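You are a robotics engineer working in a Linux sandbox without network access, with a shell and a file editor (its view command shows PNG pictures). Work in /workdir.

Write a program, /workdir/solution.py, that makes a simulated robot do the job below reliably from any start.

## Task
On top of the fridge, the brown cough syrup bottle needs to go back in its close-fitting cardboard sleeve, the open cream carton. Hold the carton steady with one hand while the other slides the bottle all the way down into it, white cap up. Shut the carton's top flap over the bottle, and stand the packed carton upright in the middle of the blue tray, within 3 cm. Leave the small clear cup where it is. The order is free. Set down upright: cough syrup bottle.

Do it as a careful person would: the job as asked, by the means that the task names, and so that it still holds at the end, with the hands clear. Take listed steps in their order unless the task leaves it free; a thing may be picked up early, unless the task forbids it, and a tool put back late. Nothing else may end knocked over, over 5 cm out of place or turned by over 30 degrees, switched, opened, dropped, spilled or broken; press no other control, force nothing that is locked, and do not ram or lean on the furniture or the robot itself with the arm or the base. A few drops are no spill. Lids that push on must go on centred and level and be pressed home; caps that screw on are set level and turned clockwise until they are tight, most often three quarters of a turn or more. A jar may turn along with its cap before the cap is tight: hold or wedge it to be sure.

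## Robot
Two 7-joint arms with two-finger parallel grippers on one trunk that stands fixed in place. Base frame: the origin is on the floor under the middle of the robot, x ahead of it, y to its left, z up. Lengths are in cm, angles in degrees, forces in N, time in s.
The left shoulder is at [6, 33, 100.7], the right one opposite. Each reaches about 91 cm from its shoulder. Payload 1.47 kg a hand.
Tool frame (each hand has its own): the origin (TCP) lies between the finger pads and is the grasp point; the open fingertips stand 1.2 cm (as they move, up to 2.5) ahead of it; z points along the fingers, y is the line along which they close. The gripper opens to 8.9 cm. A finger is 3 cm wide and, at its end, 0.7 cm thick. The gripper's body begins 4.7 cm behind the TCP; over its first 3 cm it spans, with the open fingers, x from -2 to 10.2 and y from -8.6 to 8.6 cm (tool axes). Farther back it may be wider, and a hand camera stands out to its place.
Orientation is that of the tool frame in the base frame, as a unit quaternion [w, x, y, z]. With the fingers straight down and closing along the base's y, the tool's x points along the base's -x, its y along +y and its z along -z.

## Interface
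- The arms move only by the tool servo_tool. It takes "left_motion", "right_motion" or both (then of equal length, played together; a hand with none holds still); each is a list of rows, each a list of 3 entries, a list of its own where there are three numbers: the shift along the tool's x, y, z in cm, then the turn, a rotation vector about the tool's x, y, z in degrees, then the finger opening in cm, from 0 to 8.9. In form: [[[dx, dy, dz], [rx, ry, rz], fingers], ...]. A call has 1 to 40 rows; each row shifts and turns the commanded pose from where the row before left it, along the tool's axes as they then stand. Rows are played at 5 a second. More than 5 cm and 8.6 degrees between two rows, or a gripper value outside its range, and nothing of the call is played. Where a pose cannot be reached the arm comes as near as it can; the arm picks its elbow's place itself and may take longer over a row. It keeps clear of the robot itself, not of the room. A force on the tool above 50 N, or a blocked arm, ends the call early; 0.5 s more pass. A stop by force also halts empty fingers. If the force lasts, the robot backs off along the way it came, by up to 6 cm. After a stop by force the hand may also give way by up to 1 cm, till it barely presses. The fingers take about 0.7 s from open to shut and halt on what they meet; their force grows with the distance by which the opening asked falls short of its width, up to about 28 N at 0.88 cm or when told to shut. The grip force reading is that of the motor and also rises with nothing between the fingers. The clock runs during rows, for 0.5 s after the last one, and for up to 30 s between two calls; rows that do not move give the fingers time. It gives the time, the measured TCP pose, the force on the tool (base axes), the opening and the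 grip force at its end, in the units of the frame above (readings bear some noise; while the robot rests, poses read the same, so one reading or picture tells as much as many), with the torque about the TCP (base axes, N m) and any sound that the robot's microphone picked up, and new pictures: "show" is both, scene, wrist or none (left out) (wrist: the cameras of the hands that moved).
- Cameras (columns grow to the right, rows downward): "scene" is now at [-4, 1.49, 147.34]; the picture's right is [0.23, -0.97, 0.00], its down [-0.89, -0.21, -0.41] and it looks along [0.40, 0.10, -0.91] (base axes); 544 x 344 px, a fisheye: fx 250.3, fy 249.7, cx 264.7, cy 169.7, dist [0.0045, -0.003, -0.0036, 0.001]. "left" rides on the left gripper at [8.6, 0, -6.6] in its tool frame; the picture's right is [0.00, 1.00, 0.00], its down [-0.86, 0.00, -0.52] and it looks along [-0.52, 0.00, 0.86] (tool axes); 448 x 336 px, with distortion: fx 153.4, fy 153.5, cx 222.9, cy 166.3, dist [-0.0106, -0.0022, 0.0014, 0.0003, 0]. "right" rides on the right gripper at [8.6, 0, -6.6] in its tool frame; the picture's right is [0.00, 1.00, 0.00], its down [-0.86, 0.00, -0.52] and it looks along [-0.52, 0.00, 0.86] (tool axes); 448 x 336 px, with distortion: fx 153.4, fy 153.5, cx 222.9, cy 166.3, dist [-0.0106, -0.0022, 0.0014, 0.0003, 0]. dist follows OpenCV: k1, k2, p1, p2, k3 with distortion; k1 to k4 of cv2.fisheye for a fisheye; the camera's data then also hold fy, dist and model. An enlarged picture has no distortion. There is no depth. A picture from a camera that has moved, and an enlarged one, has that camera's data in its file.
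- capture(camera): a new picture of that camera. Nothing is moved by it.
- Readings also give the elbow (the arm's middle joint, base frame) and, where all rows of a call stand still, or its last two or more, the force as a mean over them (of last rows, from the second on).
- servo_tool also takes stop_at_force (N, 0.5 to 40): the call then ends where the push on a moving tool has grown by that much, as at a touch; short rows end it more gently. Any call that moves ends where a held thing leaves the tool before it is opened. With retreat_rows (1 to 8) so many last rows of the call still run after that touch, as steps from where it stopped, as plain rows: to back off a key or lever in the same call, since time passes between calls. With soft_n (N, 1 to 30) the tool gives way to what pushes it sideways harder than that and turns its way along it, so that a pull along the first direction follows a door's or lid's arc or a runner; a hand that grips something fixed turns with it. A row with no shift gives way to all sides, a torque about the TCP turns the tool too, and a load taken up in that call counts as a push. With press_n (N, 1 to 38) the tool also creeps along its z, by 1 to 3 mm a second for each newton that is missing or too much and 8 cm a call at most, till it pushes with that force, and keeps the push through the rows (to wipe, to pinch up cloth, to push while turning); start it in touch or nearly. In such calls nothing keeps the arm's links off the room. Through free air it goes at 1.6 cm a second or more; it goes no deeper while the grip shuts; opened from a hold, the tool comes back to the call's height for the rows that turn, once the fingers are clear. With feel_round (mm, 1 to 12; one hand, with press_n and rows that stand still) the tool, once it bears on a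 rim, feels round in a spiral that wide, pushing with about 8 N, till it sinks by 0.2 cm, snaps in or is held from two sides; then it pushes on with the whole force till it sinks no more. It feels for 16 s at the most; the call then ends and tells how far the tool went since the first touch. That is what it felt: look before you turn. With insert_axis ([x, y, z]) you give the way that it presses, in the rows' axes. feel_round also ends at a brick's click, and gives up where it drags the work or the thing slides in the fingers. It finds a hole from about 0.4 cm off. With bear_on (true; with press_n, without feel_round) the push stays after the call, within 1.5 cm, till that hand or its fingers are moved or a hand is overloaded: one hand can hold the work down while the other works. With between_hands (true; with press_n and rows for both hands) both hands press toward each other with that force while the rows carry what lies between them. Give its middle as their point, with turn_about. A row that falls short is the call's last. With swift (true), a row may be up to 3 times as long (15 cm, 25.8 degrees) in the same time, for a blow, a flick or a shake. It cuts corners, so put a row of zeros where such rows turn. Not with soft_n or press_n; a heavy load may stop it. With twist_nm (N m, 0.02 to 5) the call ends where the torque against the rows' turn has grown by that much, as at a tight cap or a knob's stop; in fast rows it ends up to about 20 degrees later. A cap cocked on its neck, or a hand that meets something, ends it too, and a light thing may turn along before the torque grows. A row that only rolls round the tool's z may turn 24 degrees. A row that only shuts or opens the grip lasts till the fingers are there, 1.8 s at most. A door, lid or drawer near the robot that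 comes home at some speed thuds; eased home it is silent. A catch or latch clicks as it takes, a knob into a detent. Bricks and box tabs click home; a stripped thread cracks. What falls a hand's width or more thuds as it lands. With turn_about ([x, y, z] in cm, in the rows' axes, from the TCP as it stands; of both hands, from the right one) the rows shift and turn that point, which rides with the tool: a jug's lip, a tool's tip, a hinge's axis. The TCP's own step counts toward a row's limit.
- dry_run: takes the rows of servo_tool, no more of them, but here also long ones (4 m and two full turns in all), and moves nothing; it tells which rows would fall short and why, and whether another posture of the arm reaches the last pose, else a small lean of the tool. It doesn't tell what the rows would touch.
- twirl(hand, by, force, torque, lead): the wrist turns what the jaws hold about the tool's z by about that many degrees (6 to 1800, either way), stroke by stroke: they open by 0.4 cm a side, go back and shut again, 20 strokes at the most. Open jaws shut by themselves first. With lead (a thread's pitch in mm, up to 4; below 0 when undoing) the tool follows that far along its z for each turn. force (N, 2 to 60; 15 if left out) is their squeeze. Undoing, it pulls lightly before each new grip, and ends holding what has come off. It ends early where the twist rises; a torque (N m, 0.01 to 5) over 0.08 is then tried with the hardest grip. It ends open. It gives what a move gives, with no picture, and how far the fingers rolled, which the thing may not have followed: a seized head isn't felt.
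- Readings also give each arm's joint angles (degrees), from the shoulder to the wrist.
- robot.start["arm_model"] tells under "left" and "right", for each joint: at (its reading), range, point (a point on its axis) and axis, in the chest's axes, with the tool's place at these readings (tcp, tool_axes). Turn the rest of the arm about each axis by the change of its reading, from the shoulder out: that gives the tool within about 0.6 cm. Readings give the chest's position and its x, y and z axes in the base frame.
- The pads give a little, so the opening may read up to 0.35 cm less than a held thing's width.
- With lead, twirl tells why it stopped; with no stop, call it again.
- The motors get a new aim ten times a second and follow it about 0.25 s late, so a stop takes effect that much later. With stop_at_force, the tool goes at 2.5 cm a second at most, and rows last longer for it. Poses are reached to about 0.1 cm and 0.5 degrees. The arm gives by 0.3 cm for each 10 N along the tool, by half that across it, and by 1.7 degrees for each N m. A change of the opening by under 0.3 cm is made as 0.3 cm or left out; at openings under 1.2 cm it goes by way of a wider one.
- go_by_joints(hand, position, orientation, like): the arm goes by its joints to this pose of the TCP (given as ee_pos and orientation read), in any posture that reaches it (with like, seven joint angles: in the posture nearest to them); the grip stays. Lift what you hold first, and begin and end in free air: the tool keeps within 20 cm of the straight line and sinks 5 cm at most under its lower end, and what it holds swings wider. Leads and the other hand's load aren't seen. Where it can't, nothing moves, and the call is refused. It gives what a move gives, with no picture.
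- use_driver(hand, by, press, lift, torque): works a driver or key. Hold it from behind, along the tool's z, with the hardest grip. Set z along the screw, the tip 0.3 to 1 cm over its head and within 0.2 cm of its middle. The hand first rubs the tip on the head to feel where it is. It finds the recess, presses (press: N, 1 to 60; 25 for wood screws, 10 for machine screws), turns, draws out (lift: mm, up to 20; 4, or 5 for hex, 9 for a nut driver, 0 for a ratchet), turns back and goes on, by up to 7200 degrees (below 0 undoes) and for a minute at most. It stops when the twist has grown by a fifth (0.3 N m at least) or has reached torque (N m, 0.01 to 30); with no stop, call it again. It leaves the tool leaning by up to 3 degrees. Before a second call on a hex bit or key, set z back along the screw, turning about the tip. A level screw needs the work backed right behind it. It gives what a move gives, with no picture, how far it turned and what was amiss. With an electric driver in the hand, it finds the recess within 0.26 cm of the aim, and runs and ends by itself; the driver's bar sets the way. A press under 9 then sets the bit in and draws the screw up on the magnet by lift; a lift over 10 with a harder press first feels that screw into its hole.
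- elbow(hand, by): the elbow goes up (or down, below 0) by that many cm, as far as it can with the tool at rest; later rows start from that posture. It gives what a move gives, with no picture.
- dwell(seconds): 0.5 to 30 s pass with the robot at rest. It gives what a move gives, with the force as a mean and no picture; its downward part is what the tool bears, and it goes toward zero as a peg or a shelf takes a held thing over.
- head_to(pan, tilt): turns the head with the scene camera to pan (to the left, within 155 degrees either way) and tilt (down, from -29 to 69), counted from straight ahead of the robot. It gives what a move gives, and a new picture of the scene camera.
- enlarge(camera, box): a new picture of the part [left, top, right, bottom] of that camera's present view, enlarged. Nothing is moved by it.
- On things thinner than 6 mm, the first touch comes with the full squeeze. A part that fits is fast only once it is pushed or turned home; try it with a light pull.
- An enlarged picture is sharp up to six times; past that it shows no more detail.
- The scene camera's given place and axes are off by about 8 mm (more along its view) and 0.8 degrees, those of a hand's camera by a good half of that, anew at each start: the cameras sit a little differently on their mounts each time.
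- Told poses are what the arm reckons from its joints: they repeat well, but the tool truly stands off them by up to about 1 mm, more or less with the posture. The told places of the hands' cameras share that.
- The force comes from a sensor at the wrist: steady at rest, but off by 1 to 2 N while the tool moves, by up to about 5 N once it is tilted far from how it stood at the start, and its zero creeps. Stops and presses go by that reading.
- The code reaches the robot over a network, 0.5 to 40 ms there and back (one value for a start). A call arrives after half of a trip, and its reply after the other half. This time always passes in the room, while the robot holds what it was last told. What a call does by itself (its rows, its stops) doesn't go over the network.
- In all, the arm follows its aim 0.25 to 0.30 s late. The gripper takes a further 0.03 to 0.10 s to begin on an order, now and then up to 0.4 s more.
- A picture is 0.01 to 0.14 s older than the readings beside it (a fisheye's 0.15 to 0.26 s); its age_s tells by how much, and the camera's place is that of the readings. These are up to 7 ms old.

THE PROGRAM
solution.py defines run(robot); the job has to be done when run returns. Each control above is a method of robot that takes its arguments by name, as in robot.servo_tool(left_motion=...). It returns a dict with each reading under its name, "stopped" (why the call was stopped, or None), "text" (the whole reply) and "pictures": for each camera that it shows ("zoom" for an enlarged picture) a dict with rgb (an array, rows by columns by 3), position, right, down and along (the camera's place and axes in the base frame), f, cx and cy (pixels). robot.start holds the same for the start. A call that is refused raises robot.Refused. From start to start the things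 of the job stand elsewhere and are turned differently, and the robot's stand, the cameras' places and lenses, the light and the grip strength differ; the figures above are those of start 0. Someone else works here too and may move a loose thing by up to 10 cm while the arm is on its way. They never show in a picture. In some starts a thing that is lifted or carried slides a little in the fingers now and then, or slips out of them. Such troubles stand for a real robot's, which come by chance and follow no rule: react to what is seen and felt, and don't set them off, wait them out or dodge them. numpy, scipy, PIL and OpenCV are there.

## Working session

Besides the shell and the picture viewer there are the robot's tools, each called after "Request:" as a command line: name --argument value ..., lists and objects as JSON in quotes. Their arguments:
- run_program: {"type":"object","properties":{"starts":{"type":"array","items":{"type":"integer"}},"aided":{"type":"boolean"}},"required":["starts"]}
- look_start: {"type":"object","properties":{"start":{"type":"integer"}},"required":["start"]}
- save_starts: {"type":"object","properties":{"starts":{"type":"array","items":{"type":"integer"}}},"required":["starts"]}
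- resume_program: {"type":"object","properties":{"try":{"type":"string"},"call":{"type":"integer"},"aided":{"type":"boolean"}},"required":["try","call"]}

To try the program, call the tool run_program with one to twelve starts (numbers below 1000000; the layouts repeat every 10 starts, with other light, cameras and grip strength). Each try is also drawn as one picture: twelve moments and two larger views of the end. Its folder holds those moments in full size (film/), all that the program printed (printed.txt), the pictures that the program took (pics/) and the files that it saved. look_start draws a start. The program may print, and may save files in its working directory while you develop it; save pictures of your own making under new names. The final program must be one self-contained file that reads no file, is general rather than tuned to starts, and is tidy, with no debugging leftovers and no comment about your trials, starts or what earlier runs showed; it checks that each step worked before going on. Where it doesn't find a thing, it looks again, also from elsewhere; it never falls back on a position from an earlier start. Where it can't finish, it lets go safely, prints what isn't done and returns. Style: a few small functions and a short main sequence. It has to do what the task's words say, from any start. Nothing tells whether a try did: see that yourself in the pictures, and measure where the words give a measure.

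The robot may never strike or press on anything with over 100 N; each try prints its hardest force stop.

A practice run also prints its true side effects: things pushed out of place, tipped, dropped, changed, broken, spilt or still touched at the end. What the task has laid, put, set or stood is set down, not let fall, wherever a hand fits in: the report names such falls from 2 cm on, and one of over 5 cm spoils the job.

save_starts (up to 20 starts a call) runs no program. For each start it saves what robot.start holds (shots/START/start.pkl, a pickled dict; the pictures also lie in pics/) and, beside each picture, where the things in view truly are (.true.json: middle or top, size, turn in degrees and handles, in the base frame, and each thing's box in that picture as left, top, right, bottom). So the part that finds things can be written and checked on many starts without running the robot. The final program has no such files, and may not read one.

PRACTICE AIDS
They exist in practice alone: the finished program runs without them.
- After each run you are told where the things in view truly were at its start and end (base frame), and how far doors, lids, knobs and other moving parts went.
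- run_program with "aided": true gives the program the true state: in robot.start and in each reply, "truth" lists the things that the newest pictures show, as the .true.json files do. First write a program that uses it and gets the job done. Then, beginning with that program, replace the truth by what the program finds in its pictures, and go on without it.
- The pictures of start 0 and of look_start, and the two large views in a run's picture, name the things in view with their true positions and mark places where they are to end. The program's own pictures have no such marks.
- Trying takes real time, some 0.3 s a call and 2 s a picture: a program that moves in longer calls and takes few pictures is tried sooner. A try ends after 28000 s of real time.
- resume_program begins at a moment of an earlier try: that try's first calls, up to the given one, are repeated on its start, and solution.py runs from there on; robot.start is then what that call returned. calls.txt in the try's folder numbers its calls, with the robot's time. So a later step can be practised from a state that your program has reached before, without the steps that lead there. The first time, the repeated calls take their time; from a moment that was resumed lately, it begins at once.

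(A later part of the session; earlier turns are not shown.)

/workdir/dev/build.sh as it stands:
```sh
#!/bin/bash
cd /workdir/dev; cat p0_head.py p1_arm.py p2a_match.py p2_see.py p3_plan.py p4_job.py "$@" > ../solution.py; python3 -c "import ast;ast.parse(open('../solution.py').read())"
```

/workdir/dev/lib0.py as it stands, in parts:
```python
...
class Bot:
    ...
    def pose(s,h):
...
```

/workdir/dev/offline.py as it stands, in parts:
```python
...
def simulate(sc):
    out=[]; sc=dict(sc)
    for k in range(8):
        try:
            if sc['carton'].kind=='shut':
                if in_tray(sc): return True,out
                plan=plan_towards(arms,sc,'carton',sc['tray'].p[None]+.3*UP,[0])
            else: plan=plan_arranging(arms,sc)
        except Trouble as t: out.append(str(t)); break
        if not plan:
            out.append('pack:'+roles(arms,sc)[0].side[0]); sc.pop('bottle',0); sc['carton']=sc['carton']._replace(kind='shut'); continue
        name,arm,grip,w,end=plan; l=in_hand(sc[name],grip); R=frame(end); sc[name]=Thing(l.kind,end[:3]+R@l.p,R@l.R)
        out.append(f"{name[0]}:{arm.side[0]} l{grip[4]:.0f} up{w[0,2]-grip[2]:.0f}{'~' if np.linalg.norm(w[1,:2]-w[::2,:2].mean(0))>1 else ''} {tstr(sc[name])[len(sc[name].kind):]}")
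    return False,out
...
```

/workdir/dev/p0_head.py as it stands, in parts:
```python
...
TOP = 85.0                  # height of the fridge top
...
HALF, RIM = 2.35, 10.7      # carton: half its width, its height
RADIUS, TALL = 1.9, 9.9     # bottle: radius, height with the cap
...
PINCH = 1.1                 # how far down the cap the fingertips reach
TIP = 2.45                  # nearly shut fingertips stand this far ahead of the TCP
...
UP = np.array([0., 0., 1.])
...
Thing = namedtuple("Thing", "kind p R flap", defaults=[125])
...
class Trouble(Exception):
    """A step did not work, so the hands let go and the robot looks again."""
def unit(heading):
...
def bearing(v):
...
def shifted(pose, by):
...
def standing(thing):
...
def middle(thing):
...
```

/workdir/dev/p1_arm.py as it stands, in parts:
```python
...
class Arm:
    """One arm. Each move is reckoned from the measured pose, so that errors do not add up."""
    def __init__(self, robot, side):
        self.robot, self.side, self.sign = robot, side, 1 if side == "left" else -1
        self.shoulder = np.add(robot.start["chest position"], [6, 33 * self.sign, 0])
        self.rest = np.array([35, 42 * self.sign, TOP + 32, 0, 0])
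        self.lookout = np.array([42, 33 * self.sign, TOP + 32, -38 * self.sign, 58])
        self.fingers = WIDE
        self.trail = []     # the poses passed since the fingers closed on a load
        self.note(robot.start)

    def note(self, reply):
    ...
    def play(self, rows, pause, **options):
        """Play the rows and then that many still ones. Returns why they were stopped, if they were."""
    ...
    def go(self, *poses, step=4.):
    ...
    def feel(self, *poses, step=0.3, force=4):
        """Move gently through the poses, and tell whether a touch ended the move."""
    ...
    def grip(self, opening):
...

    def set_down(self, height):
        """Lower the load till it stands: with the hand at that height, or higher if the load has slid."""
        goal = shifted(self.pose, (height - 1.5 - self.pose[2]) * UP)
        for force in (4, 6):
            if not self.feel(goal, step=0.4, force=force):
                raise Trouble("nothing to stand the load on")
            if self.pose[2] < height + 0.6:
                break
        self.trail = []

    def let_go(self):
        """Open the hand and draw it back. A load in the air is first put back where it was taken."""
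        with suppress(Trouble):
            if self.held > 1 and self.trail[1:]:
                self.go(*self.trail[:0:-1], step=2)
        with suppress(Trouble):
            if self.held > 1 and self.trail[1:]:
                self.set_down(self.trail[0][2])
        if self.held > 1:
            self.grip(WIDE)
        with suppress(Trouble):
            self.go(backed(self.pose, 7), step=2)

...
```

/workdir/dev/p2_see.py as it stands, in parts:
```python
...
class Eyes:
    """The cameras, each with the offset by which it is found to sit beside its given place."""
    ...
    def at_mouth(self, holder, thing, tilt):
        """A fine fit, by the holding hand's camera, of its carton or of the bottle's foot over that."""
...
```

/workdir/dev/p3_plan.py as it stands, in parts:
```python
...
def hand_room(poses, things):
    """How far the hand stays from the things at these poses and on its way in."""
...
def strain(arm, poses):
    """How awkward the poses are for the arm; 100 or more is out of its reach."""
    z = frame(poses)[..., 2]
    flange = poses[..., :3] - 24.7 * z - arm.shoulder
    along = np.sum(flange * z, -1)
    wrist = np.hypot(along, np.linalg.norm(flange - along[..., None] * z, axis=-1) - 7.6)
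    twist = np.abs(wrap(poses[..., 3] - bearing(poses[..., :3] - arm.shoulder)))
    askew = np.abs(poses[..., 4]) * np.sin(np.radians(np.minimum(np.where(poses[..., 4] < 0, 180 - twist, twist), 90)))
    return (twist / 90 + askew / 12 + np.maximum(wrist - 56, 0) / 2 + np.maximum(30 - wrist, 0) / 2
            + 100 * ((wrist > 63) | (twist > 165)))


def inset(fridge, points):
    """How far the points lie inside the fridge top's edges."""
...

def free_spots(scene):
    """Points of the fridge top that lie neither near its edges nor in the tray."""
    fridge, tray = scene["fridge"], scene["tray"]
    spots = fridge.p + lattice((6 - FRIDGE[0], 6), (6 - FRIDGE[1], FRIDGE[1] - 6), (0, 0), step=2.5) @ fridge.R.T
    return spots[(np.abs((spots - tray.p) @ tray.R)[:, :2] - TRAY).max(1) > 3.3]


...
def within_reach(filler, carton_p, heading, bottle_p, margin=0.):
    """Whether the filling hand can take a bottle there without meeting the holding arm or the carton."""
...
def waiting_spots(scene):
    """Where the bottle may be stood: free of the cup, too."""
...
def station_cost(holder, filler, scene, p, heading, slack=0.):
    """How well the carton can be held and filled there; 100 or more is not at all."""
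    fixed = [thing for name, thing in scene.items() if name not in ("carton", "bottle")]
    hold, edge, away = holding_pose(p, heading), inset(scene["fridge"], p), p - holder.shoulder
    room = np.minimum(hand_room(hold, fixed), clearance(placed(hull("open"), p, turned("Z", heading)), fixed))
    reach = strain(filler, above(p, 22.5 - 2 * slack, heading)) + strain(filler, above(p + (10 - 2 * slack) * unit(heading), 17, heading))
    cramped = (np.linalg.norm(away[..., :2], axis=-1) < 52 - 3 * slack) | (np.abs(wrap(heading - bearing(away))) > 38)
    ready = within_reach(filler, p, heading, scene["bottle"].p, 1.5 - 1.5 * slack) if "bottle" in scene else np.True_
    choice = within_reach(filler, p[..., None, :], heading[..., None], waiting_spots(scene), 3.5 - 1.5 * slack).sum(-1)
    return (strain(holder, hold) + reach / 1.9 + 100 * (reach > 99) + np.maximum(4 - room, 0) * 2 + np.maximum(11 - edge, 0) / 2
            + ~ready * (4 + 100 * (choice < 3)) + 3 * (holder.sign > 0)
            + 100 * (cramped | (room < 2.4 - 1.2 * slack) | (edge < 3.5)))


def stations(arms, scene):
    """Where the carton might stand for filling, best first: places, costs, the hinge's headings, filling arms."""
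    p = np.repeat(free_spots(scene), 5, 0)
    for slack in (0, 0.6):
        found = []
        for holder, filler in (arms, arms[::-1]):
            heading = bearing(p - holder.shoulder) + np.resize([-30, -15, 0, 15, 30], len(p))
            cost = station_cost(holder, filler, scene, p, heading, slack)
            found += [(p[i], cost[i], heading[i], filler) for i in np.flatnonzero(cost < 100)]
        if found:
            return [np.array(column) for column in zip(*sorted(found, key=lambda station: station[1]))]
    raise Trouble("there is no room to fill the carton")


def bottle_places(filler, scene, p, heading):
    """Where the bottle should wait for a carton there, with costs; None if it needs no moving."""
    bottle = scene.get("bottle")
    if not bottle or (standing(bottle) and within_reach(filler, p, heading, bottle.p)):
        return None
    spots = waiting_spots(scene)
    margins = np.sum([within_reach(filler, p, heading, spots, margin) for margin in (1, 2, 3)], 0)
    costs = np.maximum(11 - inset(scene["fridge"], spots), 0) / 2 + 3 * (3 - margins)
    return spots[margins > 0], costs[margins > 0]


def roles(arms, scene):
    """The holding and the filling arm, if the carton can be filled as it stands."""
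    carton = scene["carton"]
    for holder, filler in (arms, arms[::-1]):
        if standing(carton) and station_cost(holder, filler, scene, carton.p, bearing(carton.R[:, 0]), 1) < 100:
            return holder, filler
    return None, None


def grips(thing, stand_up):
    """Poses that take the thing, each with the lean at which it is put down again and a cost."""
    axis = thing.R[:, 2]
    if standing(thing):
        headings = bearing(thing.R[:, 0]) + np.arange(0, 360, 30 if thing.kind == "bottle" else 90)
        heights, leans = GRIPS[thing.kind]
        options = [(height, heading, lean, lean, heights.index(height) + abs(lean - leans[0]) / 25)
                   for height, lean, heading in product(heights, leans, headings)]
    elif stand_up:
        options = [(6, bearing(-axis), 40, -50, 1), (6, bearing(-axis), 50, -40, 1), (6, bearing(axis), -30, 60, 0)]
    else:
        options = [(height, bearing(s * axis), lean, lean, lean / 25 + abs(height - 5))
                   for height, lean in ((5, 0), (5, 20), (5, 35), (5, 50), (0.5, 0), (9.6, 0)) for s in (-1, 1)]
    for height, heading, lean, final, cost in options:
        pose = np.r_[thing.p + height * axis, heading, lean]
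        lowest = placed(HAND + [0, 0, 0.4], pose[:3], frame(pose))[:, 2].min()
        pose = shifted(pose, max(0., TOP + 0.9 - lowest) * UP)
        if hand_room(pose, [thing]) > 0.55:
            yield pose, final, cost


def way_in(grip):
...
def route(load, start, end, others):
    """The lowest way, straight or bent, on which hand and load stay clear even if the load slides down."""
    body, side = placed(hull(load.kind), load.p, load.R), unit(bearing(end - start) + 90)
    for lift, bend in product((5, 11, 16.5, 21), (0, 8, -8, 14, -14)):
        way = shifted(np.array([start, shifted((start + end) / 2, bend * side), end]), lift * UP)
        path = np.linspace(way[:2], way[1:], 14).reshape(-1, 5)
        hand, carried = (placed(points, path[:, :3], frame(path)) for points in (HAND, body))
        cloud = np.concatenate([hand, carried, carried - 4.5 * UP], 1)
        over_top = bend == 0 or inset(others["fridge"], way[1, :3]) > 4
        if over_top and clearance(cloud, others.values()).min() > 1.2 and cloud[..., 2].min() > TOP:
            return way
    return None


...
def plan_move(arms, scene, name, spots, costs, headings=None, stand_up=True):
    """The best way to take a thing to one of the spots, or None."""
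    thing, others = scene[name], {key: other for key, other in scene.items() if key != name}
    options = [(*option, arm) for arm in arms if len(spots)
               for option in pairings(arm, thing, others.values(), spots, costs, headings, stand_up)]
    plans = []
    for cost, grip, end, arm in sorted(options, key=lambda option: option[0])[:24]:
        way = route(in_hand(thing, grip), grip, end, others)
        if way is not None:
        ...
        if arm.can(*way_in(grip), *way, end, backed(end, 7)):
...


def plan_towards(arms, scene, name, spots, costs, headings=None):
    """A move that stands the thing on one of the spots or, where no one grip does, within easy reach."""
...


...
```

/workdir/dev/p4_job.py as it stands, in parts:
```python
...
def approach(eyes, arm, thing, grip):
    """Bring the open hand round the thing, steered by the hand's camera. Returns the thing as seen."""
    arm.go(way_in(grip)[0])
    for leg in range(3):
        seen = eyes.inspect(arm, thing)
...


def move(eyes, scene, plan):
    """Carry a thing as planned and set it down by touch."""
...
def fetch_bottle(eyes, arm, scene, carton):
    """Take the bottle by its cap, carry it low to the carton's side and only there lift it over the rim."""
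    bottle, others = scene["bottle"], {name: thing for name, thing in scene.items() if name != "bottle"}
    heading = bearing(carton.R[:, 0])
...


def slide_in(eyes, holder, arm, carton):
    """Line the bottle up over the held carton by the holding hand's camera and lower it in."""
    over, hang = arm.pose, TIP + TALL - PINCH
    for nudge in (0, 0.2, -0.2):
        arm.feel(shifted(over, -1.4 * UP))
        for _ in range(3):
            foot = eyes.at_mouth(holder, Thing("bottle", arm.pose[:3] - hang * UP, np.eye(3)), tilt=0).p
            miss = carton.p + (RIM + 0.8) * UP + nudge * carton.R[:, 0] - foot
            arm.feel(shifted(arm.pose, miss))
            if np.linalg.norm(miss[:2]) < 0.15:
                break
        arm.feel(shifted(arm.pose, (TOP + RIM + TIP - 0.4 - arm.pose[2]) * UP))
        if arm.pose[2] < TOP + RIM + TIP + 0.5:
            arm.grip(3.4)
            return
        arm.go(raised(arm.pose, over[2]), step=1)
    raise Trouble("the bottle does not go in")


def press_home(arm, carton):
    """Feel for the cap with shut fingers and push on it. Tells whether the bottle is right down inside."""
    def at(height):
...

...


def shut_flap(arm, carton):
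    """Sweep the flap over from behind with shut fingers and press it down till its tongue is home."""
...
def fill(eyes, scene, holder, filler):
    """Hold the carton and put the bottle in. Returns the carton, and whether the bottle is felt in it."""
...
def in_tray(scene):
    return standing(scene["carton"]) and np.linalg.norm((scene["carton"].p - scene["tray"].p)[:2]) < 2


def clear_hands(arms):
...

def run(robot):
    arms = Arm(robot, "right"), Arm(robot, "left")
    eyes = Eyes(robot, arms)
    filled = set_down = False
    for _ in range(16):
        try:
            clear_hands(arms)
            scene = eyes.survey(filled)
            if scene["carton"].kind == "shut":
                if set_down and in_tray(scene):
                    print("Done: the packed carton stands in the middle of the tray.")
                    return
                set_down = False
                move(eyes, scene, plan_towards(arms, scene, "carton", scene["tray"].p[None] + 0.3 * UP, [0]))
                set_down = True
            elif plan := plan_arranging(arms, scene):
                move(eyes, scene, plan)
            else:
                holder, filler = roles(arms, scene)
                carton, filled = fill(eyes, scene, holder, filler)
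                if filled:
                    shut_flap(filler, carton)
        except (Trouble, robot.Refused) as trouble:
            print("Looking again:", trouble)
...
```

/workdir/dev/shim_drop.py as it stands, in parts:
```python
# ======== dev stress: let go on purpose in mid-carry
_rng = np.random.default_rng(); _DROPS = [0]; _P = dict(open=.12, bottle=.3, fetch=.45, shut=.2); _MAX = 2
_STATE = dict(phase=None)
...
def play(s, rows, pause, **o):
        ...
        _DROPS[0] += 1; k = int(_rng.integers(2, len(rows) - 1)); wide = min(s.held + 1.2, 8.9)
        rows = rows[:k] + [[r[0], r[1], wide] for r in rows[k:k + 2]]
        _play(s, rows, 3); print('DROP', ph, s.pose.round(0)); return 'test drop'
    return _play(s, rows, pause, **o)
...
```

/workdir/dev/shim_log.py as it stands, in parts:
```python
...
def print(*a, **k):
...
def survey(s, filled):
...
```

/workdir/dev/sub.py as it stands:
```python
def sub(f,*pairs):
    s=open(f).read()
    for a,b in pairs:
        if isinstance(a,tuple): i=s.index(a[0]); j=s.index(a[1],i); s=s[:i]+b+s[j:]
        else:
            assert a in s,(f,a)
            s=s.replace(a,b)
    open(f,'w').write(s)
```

```bash
cd /workdir/dev; grep -A60 'DROP fetch' ../runs/013_start0/log.txt | grep -v '^#' | grep -vE 'hinged|fridge\(.*[0-9] $' | cut -c1-160 | head -32; for s in 5 6 8; do echo == $s; grep -A400 'DROP fetch' ../runs/013_start$s/log.txt | grep -E 'SCENE|PLAN|PRINT' | cut -c1-150 | sed 's/{.*//; s/array//g; s/fridge([^)]*)//'; done
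```

```text
PRINT DROP fetch [ 48.  10. 109.  30.  -0.]
PRINT Looking again: test drop
   z74 find open(48.0,10.6,30) 19.3 
   z74 find bottle(56.2,-13.5,33) -1.8 
   z74 find bottle(58.2,27.2,-179 LYING) 3.1 
   z74 find tray(63.8,0.9,145) 32.6 
   z74 find cup(55.3,27.8,-30) 6.2 
   z77 aligned open(47.9,10.0,29) 13.3 
   z77 aligned tray(63.4,0.7,147) 25.9 
   z77 aligned cup(54.9,27.0,-29) 6.8 
   z77 find bottle(72.7,15.0,-22) 1.6 
   z77 find bottle(55.3,-9.7,149 LYING) 5.4 
   z83 aligned open(48.3,10.1,32) 13.7 
   z83 aligned tray(63.5,0.8,147) 31.4 
   z83 aligned cup(54.4,26.4,-56) 2.0 
   z83 find bottle(61.2,9.9,-8) 2.4 
   z83 find bottle(52.9,-0.3,59 LYING) 4.2 
SCENE fridge(68.6,1.6,-1) open(48.0,10.3,30) tray(63.8,0.6,145) cup(55.3,27.4,-30) {'scene': array([-0.37,  0.32,  0.  ]), 'left': array([ 0.71, -0.29, -0.35]),
   z89 inspect open(48.2,10.0,31) 18.7 
   z92 inspect open(48.2,9.9,31) 28.1 
   z95 inspect open(48.1,9.9,31) 22.5 
   z99 at_mouth open(48.2,9.9,31) 19.2 [48.2   9.96 84.91]
== 5
PRINT DROP fetch [ 61.  21. 107. -17.  -0.]
PRINT Looking again: test drop
SCENE  open(45.4,5.9,12) bottle(61.1,20.5,-4) tray(62.0,-9.0,168) cup(52.2,21.8,1) 
PRINT DROP fetch [ 61.  21. 105. -18.   0.]
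PRINT Looking again: test drop
SCENE  open(45.4,5.9,13) bottle(62.2,17.5,-106 LYING) tray(62.0,-9.0,168) cup(52.2,21.8,1) 
PLAN bottle None 0.0s
PLAN bottle None 0.0s
PLAN bottle ('left', ([62.16, 17.53, 88.3 , 73.52,  0.  ]), ([ 40.66,  -7.7 ,  88.3 , -50.  ,   0.  ]), 'lift', 11.0, 'bend', 8) 8.5s
SCENE  open(45.4,5.9,11) bottle(40.4,-8.2,129 LYING) tray(62.0,-9.0,-12) cup(52.2,21.8,1) 
PLAN bottle ('right', ([ 39.74,  -7.47,  88.73, 129.18, -30.  ]), ([37.61, 21.65, 91.  , 59.95, 60.  ]), 'lift', 11.0, 'bend', 0) 7.5s
SCENE  open(45.5,5.9,12) bottle(38.8,23.3,3) tray(62.0,-9.1,-12) cup(52.2,21.8,1) 
SCENE  shut(45.5,5.8,10) tray(62.0,-9.0,168) cup(52.2,21.8,1) 
PLAN carton ('right', ([45.5 ,  5.79, 92.4 , 10.15, 20.  ]), ([61.99, -8.97, 92.7 , 23.22, 20.  ]), 'lift', 11.0, 'bend', 0) 2.3s
SCENE  shut(62.5,-8.9,23) tray(62.0,-9.0,168) cup(52.2,21.8,1) 
PRINT Done: the packed carton stands in the middle of the tray.
== 6
PRINT DROP fetch [ 48.  25. 104. -17.  -0.]
PRINT Looking again: test drop
SCENE  open(48.0,4.2,40) bottle(47.8,25.2,-15) tray(72.5,-2.9,-179) cup(50.0,16.3,-3) 
PRINT DROP fetch [ 47.   6. 109.  43.  -0.]
PRINT Looking again: test drop
SCENE  open(47.9,4.2,41) bottle(42.5,17.7,105 LYING) tray(72.5,-2.8,-179) cup(50.0,16.2,-3) 
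PLAN bottle None 0.0s
PLAN bottle None 0.0s
PLAN bottle ('left', ([ 41.28,  22.1 ,  88.3 , -75.  ,   0.  ]), ([ 49.88,  -6.56,  88.3 , -50.  ,   0.  ]), 'lift', 21.0, 'bend', 0) 8.2s
SCENE  open(47.9,4.2,41) bottle(52.4,-10.4,128 LYING) tray(72.5,-2.9,1) cup(50.0,16.2,-3) 
PLAN bottle ('right', ([ 51.73,  -9.57,  88.73, 128.49, -30.  ]), ([41.84, 23.14, 91.  ,  6.24, 60.  ]), 'lift', 21.0, 'bend', 0) 9.1s
SCENE  open(47.9,4.2,40) bottle(43.7,23.3,2) tray(72.5,-2.9,-179) cup(50.0,16.3,-5) 
SCENE  shut(48.0,4.2,42) tray(72.5,-2.8,-180) cup(50.0,16.3,-3) 
PLAN carton ('right', ([47.95,  4.18, 92.4 , 41.69, 35.  ]), ([72.53, -2.84, 92.7 , 24.38, 35.  ]), 'lift', 11.0, 'bend', 0) 2.2s
SCENE  shut(73.0,-3.0,24) tray(72.6,-2.8,-179) cup(50.0,16.2,-2) 
PRINT Done: the packed carton stands in the middle of the tray.
== 8
PRINT DROP fetch [ 52.  -1. 109.  46.   0.]
PRINT Looking again: test drop
SCENE  open(53.5,-3.8,45) bottle(49.5,1.1,0) tray(76.8,2.5,85) cup(55.3,7.6,10) 
PLAN bottle ('left', ([ 49.47,   1.08,  91.  , 120.04,   0.  ]), ([ 51.01,  15.62,  91.  , -46.13,   0.  ]), 'lift', 11.0, 'bend', 0) 4.7s
SCENE  open(53.5,-3.8,45) bottle(51.0,15.4,-2) tray(76.7,2.5,85) cup(55.3,7.6,10) 
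SCENE  shut(53.6,-3.8,46) tray(76.8,2.5,86) cup(55.3,7.5,10) 
PLAN carton ('left', ([ 53.58,  -3.82,  93.4 , -44.35,  50.  ]), ([ 76.78,   2.53,  93.7 , -23.3 ,  50.  ]), 'lift', 11.0, 'bend', 0) 2.5s
SCENE  shut(77.5,2.3,66) tray(76.7,2.5,86) cup(55.3,7.5,10) 
PRINT Done: the packed carton stands in the middle of the tray.
```

```bash
cd /workdir/dev; python3 - <<'E'
from sub import sub
sub('p1_arm.py',
('''        self.trail = []     # the poses passed since the fingers closed on a load
''','''        self.trail = []     # the poses passed since the fingers closed on a load
        self.tried = []     # the grips it has gone for
'''),
(('    def set_down','    def let_go'),'''    def set_down(self, height):
        """Lower the load till it stands: with the hand at that height, or higher if the load has slid."""
        goal = shifted(self.pose, (height - 1.5 - self.pose[2]) * UP)
        if self.feel(goal, step=0.4) and self.pose[2] > height + 0.6:
            self.feel(goal, step=0.4, force=6)
        self.trail = []

'''))
sub('p3_plan.py',
('''    return (twist / 90 + askew / 12 + np.maximum(wrist - 56, 0) / 2 + np.maximum(30 - wrist, 0) / 2
            + 100 * ((wrist > 63) | (twist > 165)))
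''','''    repeats = sum(np.linalg.norm((poses - grip) / [1, 1, 1, 10, 10], axis=-1) < 2 for grip in arm.tried)
    return (twist / 90 + askew / 12 + np.maximum(wrist - 56, 0) / 2 + np.maximum(30 - wrist, 0) / 2 + 2 * repeats
            + 100 * ((wrist > 63) | (twist > 165) | (repeats > 3)))
'''),
('"""How awkward the poses are for the arm; 100 or more is out of its reach."""','"""How awkward the poses are for the arm; 100 or more is out of its reach or has failed too often."""'),
('''        options = [(6, bearing(-axis), 40, -50, 1), (6, bearing(-axis), 50, -40, 1), (6, bearing(axis), -30, 60, 0)]
''','''        options = [(6, bearing(axis), lean, lean + 90, 3 + lean / 10) for lean in (-30, -20, -10)]
'''),
(('def bottle_places','def roles'),'''def bottle_ready(filler, scene, p, heading):
    bottle = scene.get("bottle")
    return not bottle or (standing(bottle) and within_reach(filler, p, heading, bottle.p))


def bottle_places(filler, scene, p, heading):
    """Where the bottle may wait for a carton there, with costs."""
    spots = waiting_spots(scene)
    margins = np.sum([within_reach(filler, p, heading, spots, margin) for margin in (1, 2, 3)], 0)
    return spots[margins > 0], (brink(scene, spots) + 3 * (3 - margins))[margins > 0]


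def lying_places(arms, scene, name, spots, costs):
    """Where and how a lying thing may be laid so that a hand can then stand it up: places, costs, headings."""
    spots, tops = np.repeat(spots, 7, 0), np.resize(np.arange(90, 271, 30), 7 * len(spots))
    poses = np.c_[spots + 3.7 * UP + unit(tops), tops, np.full(len(tops), -30)]
    room = hand_room(poses, others_than(name, scene).values())
    costs = np.repeat(costs, 7) + np.min([strain(arm, poses) for arm in arms], 0) + 100 * (room < 2)
    return spots, costs, tops


'''),
('''def free_spots''','''def brink(scene, points):
    """The cost of standing a thing near the fridge top's edge."""
    return np.maximum(11 - inset(scene["fridge"], points), 0) / 2


def others_than(name, scene):
    return {key: thing for key, thing in scene.items() if key != name}


def free_spots'''),
('np.maximum(11 - edge, 0) / 2','brink(scene, p)'),
('{key: other for key, other in scene.items() if key != name}','others_than(name, scene)'),
)
s=open('p3_plan.py').read()
s=s[:s.index('def plan_towards')]+'''def wishes(arms, scene):
    """The moves that would bring the job on, best first, as arguments for plan_move."""
    carton, spots = scene["carton"], free_spots(scene)
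    central = np.linalg.norm(spots - [52, 0, TOP], axis=1) / 5
    holder, filler = roles(arms, scene)
    name = "carton" if standing(scene.get("bottle", carton)) else "bottle" if "bottle" in scene else "carton"
    if not standing(scene[name]):
        handy = np.linalg.norm(spots - middle(scene[name]), axis=1) / 5 + central / 2 + brink(scene, spots)
        yield name, spots, handy
        yield name, *lying_places(arms, scene, name, spots, handy), False
    elif carton.kind == "shut":
        yield "carton", scene["tray"].p[None] + 0.3 * UP, [0]
        yield "carton", spots, central
    elif holder:
        name = "bottle"
        yield "bottle", *bottle_places(filler, scene, carton.p, bearing(carton.R[:, 0]))
        yield "bottle", spots, central
    else:
        places, costs, headings, fillers = stations(arms, scene)
        if not bottle_ready(fillers[0], scene, places[0], headings[0]):
            yield "bottle", *bottle_places(fillers[0], scene, places[0], headings[0])
        yield "carton", places, costs, headings
        yield "carton", spots, central
    for other in scene.keys() & {"bottle", "carton"} - {name}:
        crowding = np.maximum(25 - np.linalg.norm(spots - middle(scene[name]), axis=1), 0)
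        yield other, spots, crowding + central + brink(scene, spots)


def next_move(arms, scene):
    for wish in wishes(arms, scene):
        if plan := plan_move(arms, scene, *wish):
            return plan
    raise Trouble("no hand can take what has to be moved")
'''
s=s.replace('''    name = "carton" if standing(scene.get("bottle", carton)) else "bottle" if "bottle" in scene else "carton"
''','''    name = "bottle" if "bottle" in scene and not standing(scene["bottle"]) else "carton"
''')
s=s.replace('''    for holder, filler in (arms, arms[::-1]):
        if standing(carton) and station_cost(holder, filler, scene, carton.p, bearing(carton.R[:, 0]), 1) < 100:
            return holder, filler
    return None, None
''','''    for holder, filler in (arms, arms[::-1]):
        cost = station_cost(holder, filler, scene, carton.p, bearing(carton.R[:, 0]), 1)
        if carton.kind == "open" and standing(carton) and cost < 100:
            return holder, filler
    return None, None
''')
open('p3_plan.py','w').write(s)
sub('p4_job.py',
('''    arm.go(way_in(grip)[0])
''','''    arm.tried.append(grip)
    arm.go(way_in(grip)[0])
'''),
('{name: thing for name, thing in scene.items() if name != "bottle"}','others_than("bottle", scene)'),
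(('def slide_in','def press_home'),'''def slide_in(eyes, holder, arm, carton):
    """Line the bottle up over the held carton by the holding hand's camera and lower it in."""
    def lower():
        arm.feel(shifted(arm.pose, (TOP + RIM + TIP - 0.4 - arm.pose[2]) * UP))
        return arm.pose[2] < TOP + RIM + TIP + 0.5

    arm.feel(shifted(arm.pose, -1.4 * UP))
    for _ in range(3):
        foot = eyes.at_mouth(holder, Thing("bottle", arm.pose[:3] - (TIP + TALL - PINCH) * UP, np.eye(3)), tilt=0).p
        miss = carton.p + (RIM + 0.8) * UP - foot
        arm.feel(shifted(arm.pose, miss))
        if np.linalg.norm(miss[:2]) < 0.15:
            break
    if not lower():
        stopped = arm.play([], 2, press_n=5, feel_round=6)
        if stopped or not lower():
            raise Trouble(stopped or "the bottle does not go in")
    arm.grip(3.4)


'''),
(('def run(robot)','        except (Trouble'),'''def run(robot):
    arms = Arm(robot, "right"), Arm(robot, "left")
    eyes = Eyes(robot, arms)
    filled = set_down = False
    for _ in range(20):
        try:
            clear_hands(arms)
            scene = eyes.survey(filled)
            carton, (holder, filler) = scene["carton"], roles(arms, scene)
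            if set_down and in_tray(scene):
                print("Done: the packed carton stands in the middle of the tray.")
                return
            set_down = False
            if holder and bottle_ready(filler, scene, carton.p, bearing(carton.R[:, 0])):
                carton, filled = fill(eyes, scene, holder, filler)
                if filled:
                    shut_flap(filler, carton)
            else:
                move(eyes, scene, next_move(arms, scene))
                set_down = carton.kind == "shut"
'''),
('''    return standing(scene["carton"]) and np''','''    return scene["carton"].kind == "shut" and standing(scene["carton"]) and np'''))
sub('offline.py',
(("            if sc['carton'].kind=='shut':","        except Trouble"),'''            c=sc['carton']; h,f=roles(arms,sc)
            if in_tray(sc): return True,out
            plan=None if h and bottle_ready(f,sc,c.p,bearing(c.R[:,0])) else next_move(arms,sc)
'''),("for k in range(8):","for a in arms: a.tried=[]\n    for k in range(10):"),
("name,arm,grip,w,end=plan;","name,arm,grip,w,end=plan; arm.tried.append(grip);"),
("l{grip[4]:.0f}","l{grip[4]:.0f}{'^' if end[4]!=grip[4] else ''}"))
E
./build.sh shim_log.py; python3 offline.py; timeout 500 python3 fuzz.py bottle 60
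```

```text
0 True ['c:r l0 up11 (48.3,9.1,30)', 'pack:r', 'c:l l20 up11 (63.4,0.6,61)'] 1.1
1 True ['c:l l0 up5 (50.5,4.4,40)', 'pack:r', 'c:l l20 up11 (72.7,16.5,76)'] 1.6
2 True ['b:l l0 up5 (50.8,18.6,12)', 'c:r l0 up5 (48.4,-2.8,35)', 'pack:r', 'c:r l35 up11 (74.4,-16.8,13)'] 4.0
3 True ['c:r l0 up5 (52.7,-2.5,33)', 'pack:r', 'c:l l35 up11 (75.4,6.9,69)'] 1.3
4 True ['b:l l0 up5 (53.0,23.4,18)', 'c:r l0 up5 (53.0,-0.4,50)', 'pack:r', 'c:l l50 up11 (83.4,9.2,73)'] 2.6
5 True ['c:r l0 up5 (45.7,6.8,15)', 'pack:r', 'c:r l20 up11 (61.9,-8.3,24)'] 1.6
6 True ['c:r l0 up5 (48.6,4.4,41)', 'pack:r', 'c:r l35 up11 (72.8,-2.4,25)'] 2.6
7 True ['b:l l0 up5 (48.8,21.0,14)', 'c:r l65 up5~ (53.6,2.0,66)', 'pack:r', 'c:l l50 up11 (80.4,2.0,67)'] 2.7
8 True ['c:r l0 up5 (50.7,-0.6,66)', 'pack:r', 'c:r l50 up11 (76.4,3.1,27)'] 1.3
9 True ['b:l l50 up11 (55.8,23.4,19)', 'c:l l0 up5 (55.8,9.1,40)', 'pack:r', 'c:r l50 up11 (81.4,-2.9,22)'] 2.1
ok 53 of 60 steps [ 0  0  0  0  6 34 13  0  0  0  7] time 15.038088083267212
(1, np.str_('bottle'), 'bottle(43.7,16.2,-75 LYING)') ['b:r l0 up16~ (52.9,-7.5,-120 LYING)', 'b:r l-30^ up11 (57.8,-7.5,26)', 'b:r l0 up11~ (43.3,16.3,78)', 'c:l l0 up5 (50.5,4.4,40)', 'pack:r']
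(5, np.str_('bottle'), 'bottle(64.1,12.8,165 LYING)') ['c:r l0 up5 (43.3,-2.8,-141)', 'c:r l0 up5 (43.3,-2.8,-141)', 'c:l l0 up5 (45.7,-5.1,161)', 'c:l l0 up5 (45.7,-5.1,161)', 'c:r l0 up5 (43.3,-2.8,-141)']
(6, np.str_('bottle'), 'bottle(44.4,18.8,-90 LYING)') ['b:l l0 up5~ (51.0,4.4,180 LYING)', 'b:r l-30^ up11 (48.6,6.8,43)', 'b:l l0 up11 (43.8,23.4,51)', 'c:r l0 up5 (48.6,4.4,41)', 'pack:r']
(9, np.str_('bottle'), 'bottle(80.8,22.4,-30 LYING)') ['b:l l20 up11~ (58.2,-2.8,-90 LYING)', 'b:r l-30^ up11 (58.2,-2.8,30)', 'b:r l50 up11 (53.4,23.4,50)', 'c:l l0 up5 (55.8,9.1,40)', 'pack:r']
(12, np.str_('bottle'), 'bottle(66.8,6.3,15 LYING)') ['b:l l0 up5 (62.9,9.1,-120 LYING)', 'b:r l-30^ up11 (67.7,9.1,34)', 'b:r l50 up5 (58.1,16.3,43)', 'c:r l0 up5 (48.4,-2.8,35)', 'pack:r']
(16, np.str_('bottle'), 'bottle(43.9,21.6,30 LYING)') ['b:l l0 up5~ (51.0,4.4,180 LYING)', 'b:r l-30^ up11 (48.6,6.8,43)', 'b:l l0 up11 (43.8,23.4,51)', 'c:r l0 up5 (48.6,4.4,41)', 'pack:r']
(19, np.str_('bottle'), 'bottle(89.0,18.5,135 LYING)') ['c:l l0 up5 (58.2,9.1,155)', 'c:l l0 up5 (58.2,9.1,155)', 'c:l l0 up5 (58.2,9.1,155)', 'c:l l0 up5 (58.2,9.1,155)', 'c:l l0 up5 (58.2,9.1,155)']
(22, np.str_('bottle'), 'bottle(64.0,13.2,-30 LYING)') ['b:l l0 up5 (62.9,13.9,-120 LYING)', 'b:r l-30^ up11 (67.7,11.5,36)', 'b:r l50 up5 (58.1,16.3,43)', 'c:r l0 up5 (48.4,-2.8,35)', 'pack:r']
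(26, np.str_('bottle'), 'bottle(43.3,20.3,-120 LYING)') ['b:l l0 up5~ (48.6,4.4,180 LYING)', 'b:r l-30^ up11 (48.6,6.8,43)', 'b:l l0 up11 (43.8,23.4,51)', 'c:r l0 up5 (48.6,4.4,41)', 'pack:r']
(29, np.str_('bottle'), 'bottle(80.4,21.1,75 LYING)') ['c:l l0 up5 (58.2,9.1,155)', 'c:l l0 up5 (58.2,9.1,155)', 'c:l l0 up5 (58.2,9.1,155)', 'c:l l0 up5 (58.2,9.1,155)', 'c:l l0 up5 (58.2,9.1,155)']
(31, np.str_('bottle'), 'bottle(53.4,15.6,105 LYING)') ['c:r l0 up5 (52.9,-9.9,-154)', 'c:r l0 up5 (52.9,-9.9,-154)', 'c:r l0 up5 (52.9,-9.9,-154)', 'c:r l0 up5 (52.9,-9.9,-154)', 'c:l l0 up5 (48.1,-9.9,134)']
(35, np.str_('bottle'), 'bottle(58.1,21.8,105 LYING)') ['b:l l0 up5 (62.6,18.6,90 LYING)', 'b:l l-30^ up11 (65.0,18.6,-14)', 'b:l l0 up5~ (40.9,21.0,-19)', 'c:r l0 up5 (45.7,6.8,45)', 'pack:r']
(36, np.str_('bottle'), 'bottle(43.8,16.8,-105 LYING)') ['b:r l0 up11 (48.6,4.4,-180 LYING)', 'b:r l-30^ up11 (48.6,6.8,43)', 'b:l l0 up11 (43.8,23.4,51)', 'c:r l0 up5 (48.6,4.4,41)', 'pack:r']
(39, np.str_('bottle'), 'bottle(77.4,19.6,-90 LYING)') ['c:l l0 up5 (55.8,4.4,150)', 'c:l l0 up5 (55.8,4.4,150)', 'c:l l0 up5 (55.8,4.4,150)', 'c:r l0 up5 (58.2,-9.9,-156)', 'c:r l0 up5 (58.2,-9.9,-156)']
(41, np.str_('bottle'), 'bottle(46.3,17.8,-60 LYING)') ['b:r l0 up11~ (52.9,-7.5,-120 LYING)', 'b:r l-30^ up11 (57.8,-7.5,26)', 'b:r l0 up11~ (43.3,16.3,78)', 'c:l l0 up5 (50.5,4.4,40)', 'pack:r']
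(42, np.str_('bottle'), 'bottle(68.8,12.3,-60 LYING)') ['b:l l0 up5 (62.9,13.9,-120 LYING)', 'b:r l-30^ up11 (67.7,11.5,36)', 'b:r l50 up5 (58.1,16.3,43)', 'c:r l0 up5 (48.4,-2.8,35)', 'pack:r']
(46, np.str_('bottle'), 'bottle(45.0,22.1,0 LYING)') ['b:l l0 up11 (48.6,4.4,120 LYING)', 'b:r l-10^ up11 (48.6,6.8,43)', 'b:l l0 up11 (43.8,23.4,51)', 'c:r l0 up5 (48.6,4.4,41)', 'pack:r']
(49, np.str_('bottle'), 'bottle(79.1,18.1,15 LYING)') ['c:l l0 up5 (55.8,4.4,150)', 'c:l l0 up5 (55.8,4.4,150)', 'c:l l0 up5 (55.8,4.4,150)', 'c:r l0 up5 (58.2,-9.9,-156)', 'c:r l0 up5 (58.2,-9.9,-156)']
(58, np.str_('bottle'), 'bottle(47.6,9.8,75 LYING)') ['b:l l0 up5 (48.3,-0.6,-180 LYING)', 'b:l l-30^ up11 (48.3,-3.0,-40)', 'b:l l0 up5 (48.3,18.4,-139)', 'c:r l0 up5 (50.7,-0.6,66)', 'pack:r']
(59, np.str_('bottle'), 'bottle(87.8,21.4,-60 LYING)') ['c:l l0 up5 (58.2,9.1,155)', 'c:l l0 up5 (58.2,9.1,155)', 'c:l l0 up5 (58.2,9.1,155)', 'c:l l0 up5 (58.2,9.1,155)', 'c:l l0 up5 (58.2,9.1,155)']
```

```bash
cd /workdir/dev; python3 - <<'E'
from sub import sub
sub('p3_plan.py',
('product((5, 11, 16.5, 21), (0, 8, -8, 14, -14))','product((5, 7, 11, 16.5, 21), (0, 4, -4, 8, -8, 14, -14))'),
('''        yield other, spots, crowding + central + brink(scene, spots)
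''','''        if np.linalg.norm(middle(scene[other]) - middle(scene[name])) < 17:
            yield other, spots, crowding + central + brink(scene, spots)
'''))
sub('shim_drop.py',
('''        rows = rows[:k] + [[r[0], r[1], wide] for r in rows[k:k + 2]]
''','''        tip = [[[0, 0, 0], (8 * unit(a)).tolist(), s.fingers] for a in [_rng.uniform(0, 360)] * 4] if _TIP else []
        if _TIP: k = len(rows) if len(_STATE.setdefault('calls', [])) % 2 else max(k, len(rows) * 2 // 3)
        rows = rows[:k] + tip + ([[[0, 0, 0], [0, 0, 0], wide]] * 3 if _TIP else [[r[0], r[1], wide] for r in rows[k:k + 2]])
'''),
("_P = dict(open=.12, bottle=.3, fetch=.45, shut=.2); _MAX = 2","_P = dict(open=.25, bottle=0, fetch=0, shut=.45); _MAX = 1; _TIP = True"))
E
./build.sh shim_log.py shim_drop.py; python3 offline.py | cut -c1-130
```

```text
0 True ['c:r l0 up11 (48.3,9.1,30)', 'pack:r', 'c:l l20 up11 (63.4,0.6,61)'] 2.1
1 True ['c:l l0 up5 (50.5,4.4,40)', 'pack:r', 'c:l l20 up11 (72.7,16.5,76)'] 2.1
2 True ['b:l l0 up5 (50.8,18.6,12)', 'c:r l0 up5 (48.4,-2.8,35)', 'pack:r', 'c:r l35 up11 (74.4,-16.8,13)'] 4.3
3 True ['c:r l0 up5 (52.7,-2.5,33)', 'pack:r', 'c:l l35 up11 (75.4,6.9,69)'] 1.8
4 True ['b:l l0 up5 (53.0,23.4,18)', 'c:r l0 up5 (53.0,-0.4,50)', 'pack:r', 'c:l l50 up11 (83.4,9.2,73)'] 3.1
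5 True ['c:r l0 up5 (45.7,6.8,15)', 'pack:r', 'c:r l20 up11 (61.9,-8.3,24)'] 2.1
6 True ['c:r l0 up5 (48.6,4.4,41)', 'pack:r', 'c:r l35 up11 (72.8,-2.4,25)'] 2.9
7 True ['b:l l0 up5 (48.8,21.0,14)', 'c:r l65 up5~ (53.6,2.0,66)', 'pack:r', 'c:l l50 up11 (80.4,2.0,67)'] 3.1
8 True ['c:r l0 up5 (50.7,-0.6,66)', 'pack:r', 'c:r l50 up11 (76.4,3.1,27)'] 1.8
9 True ['b:l l50 up11 (55.8,23.4,19)', 'c:l l0 up5 (55.8,9.1,40)', 'pack:r', 'c:r l50 up11 (81.4,-2.9,22)'] 2.8
```

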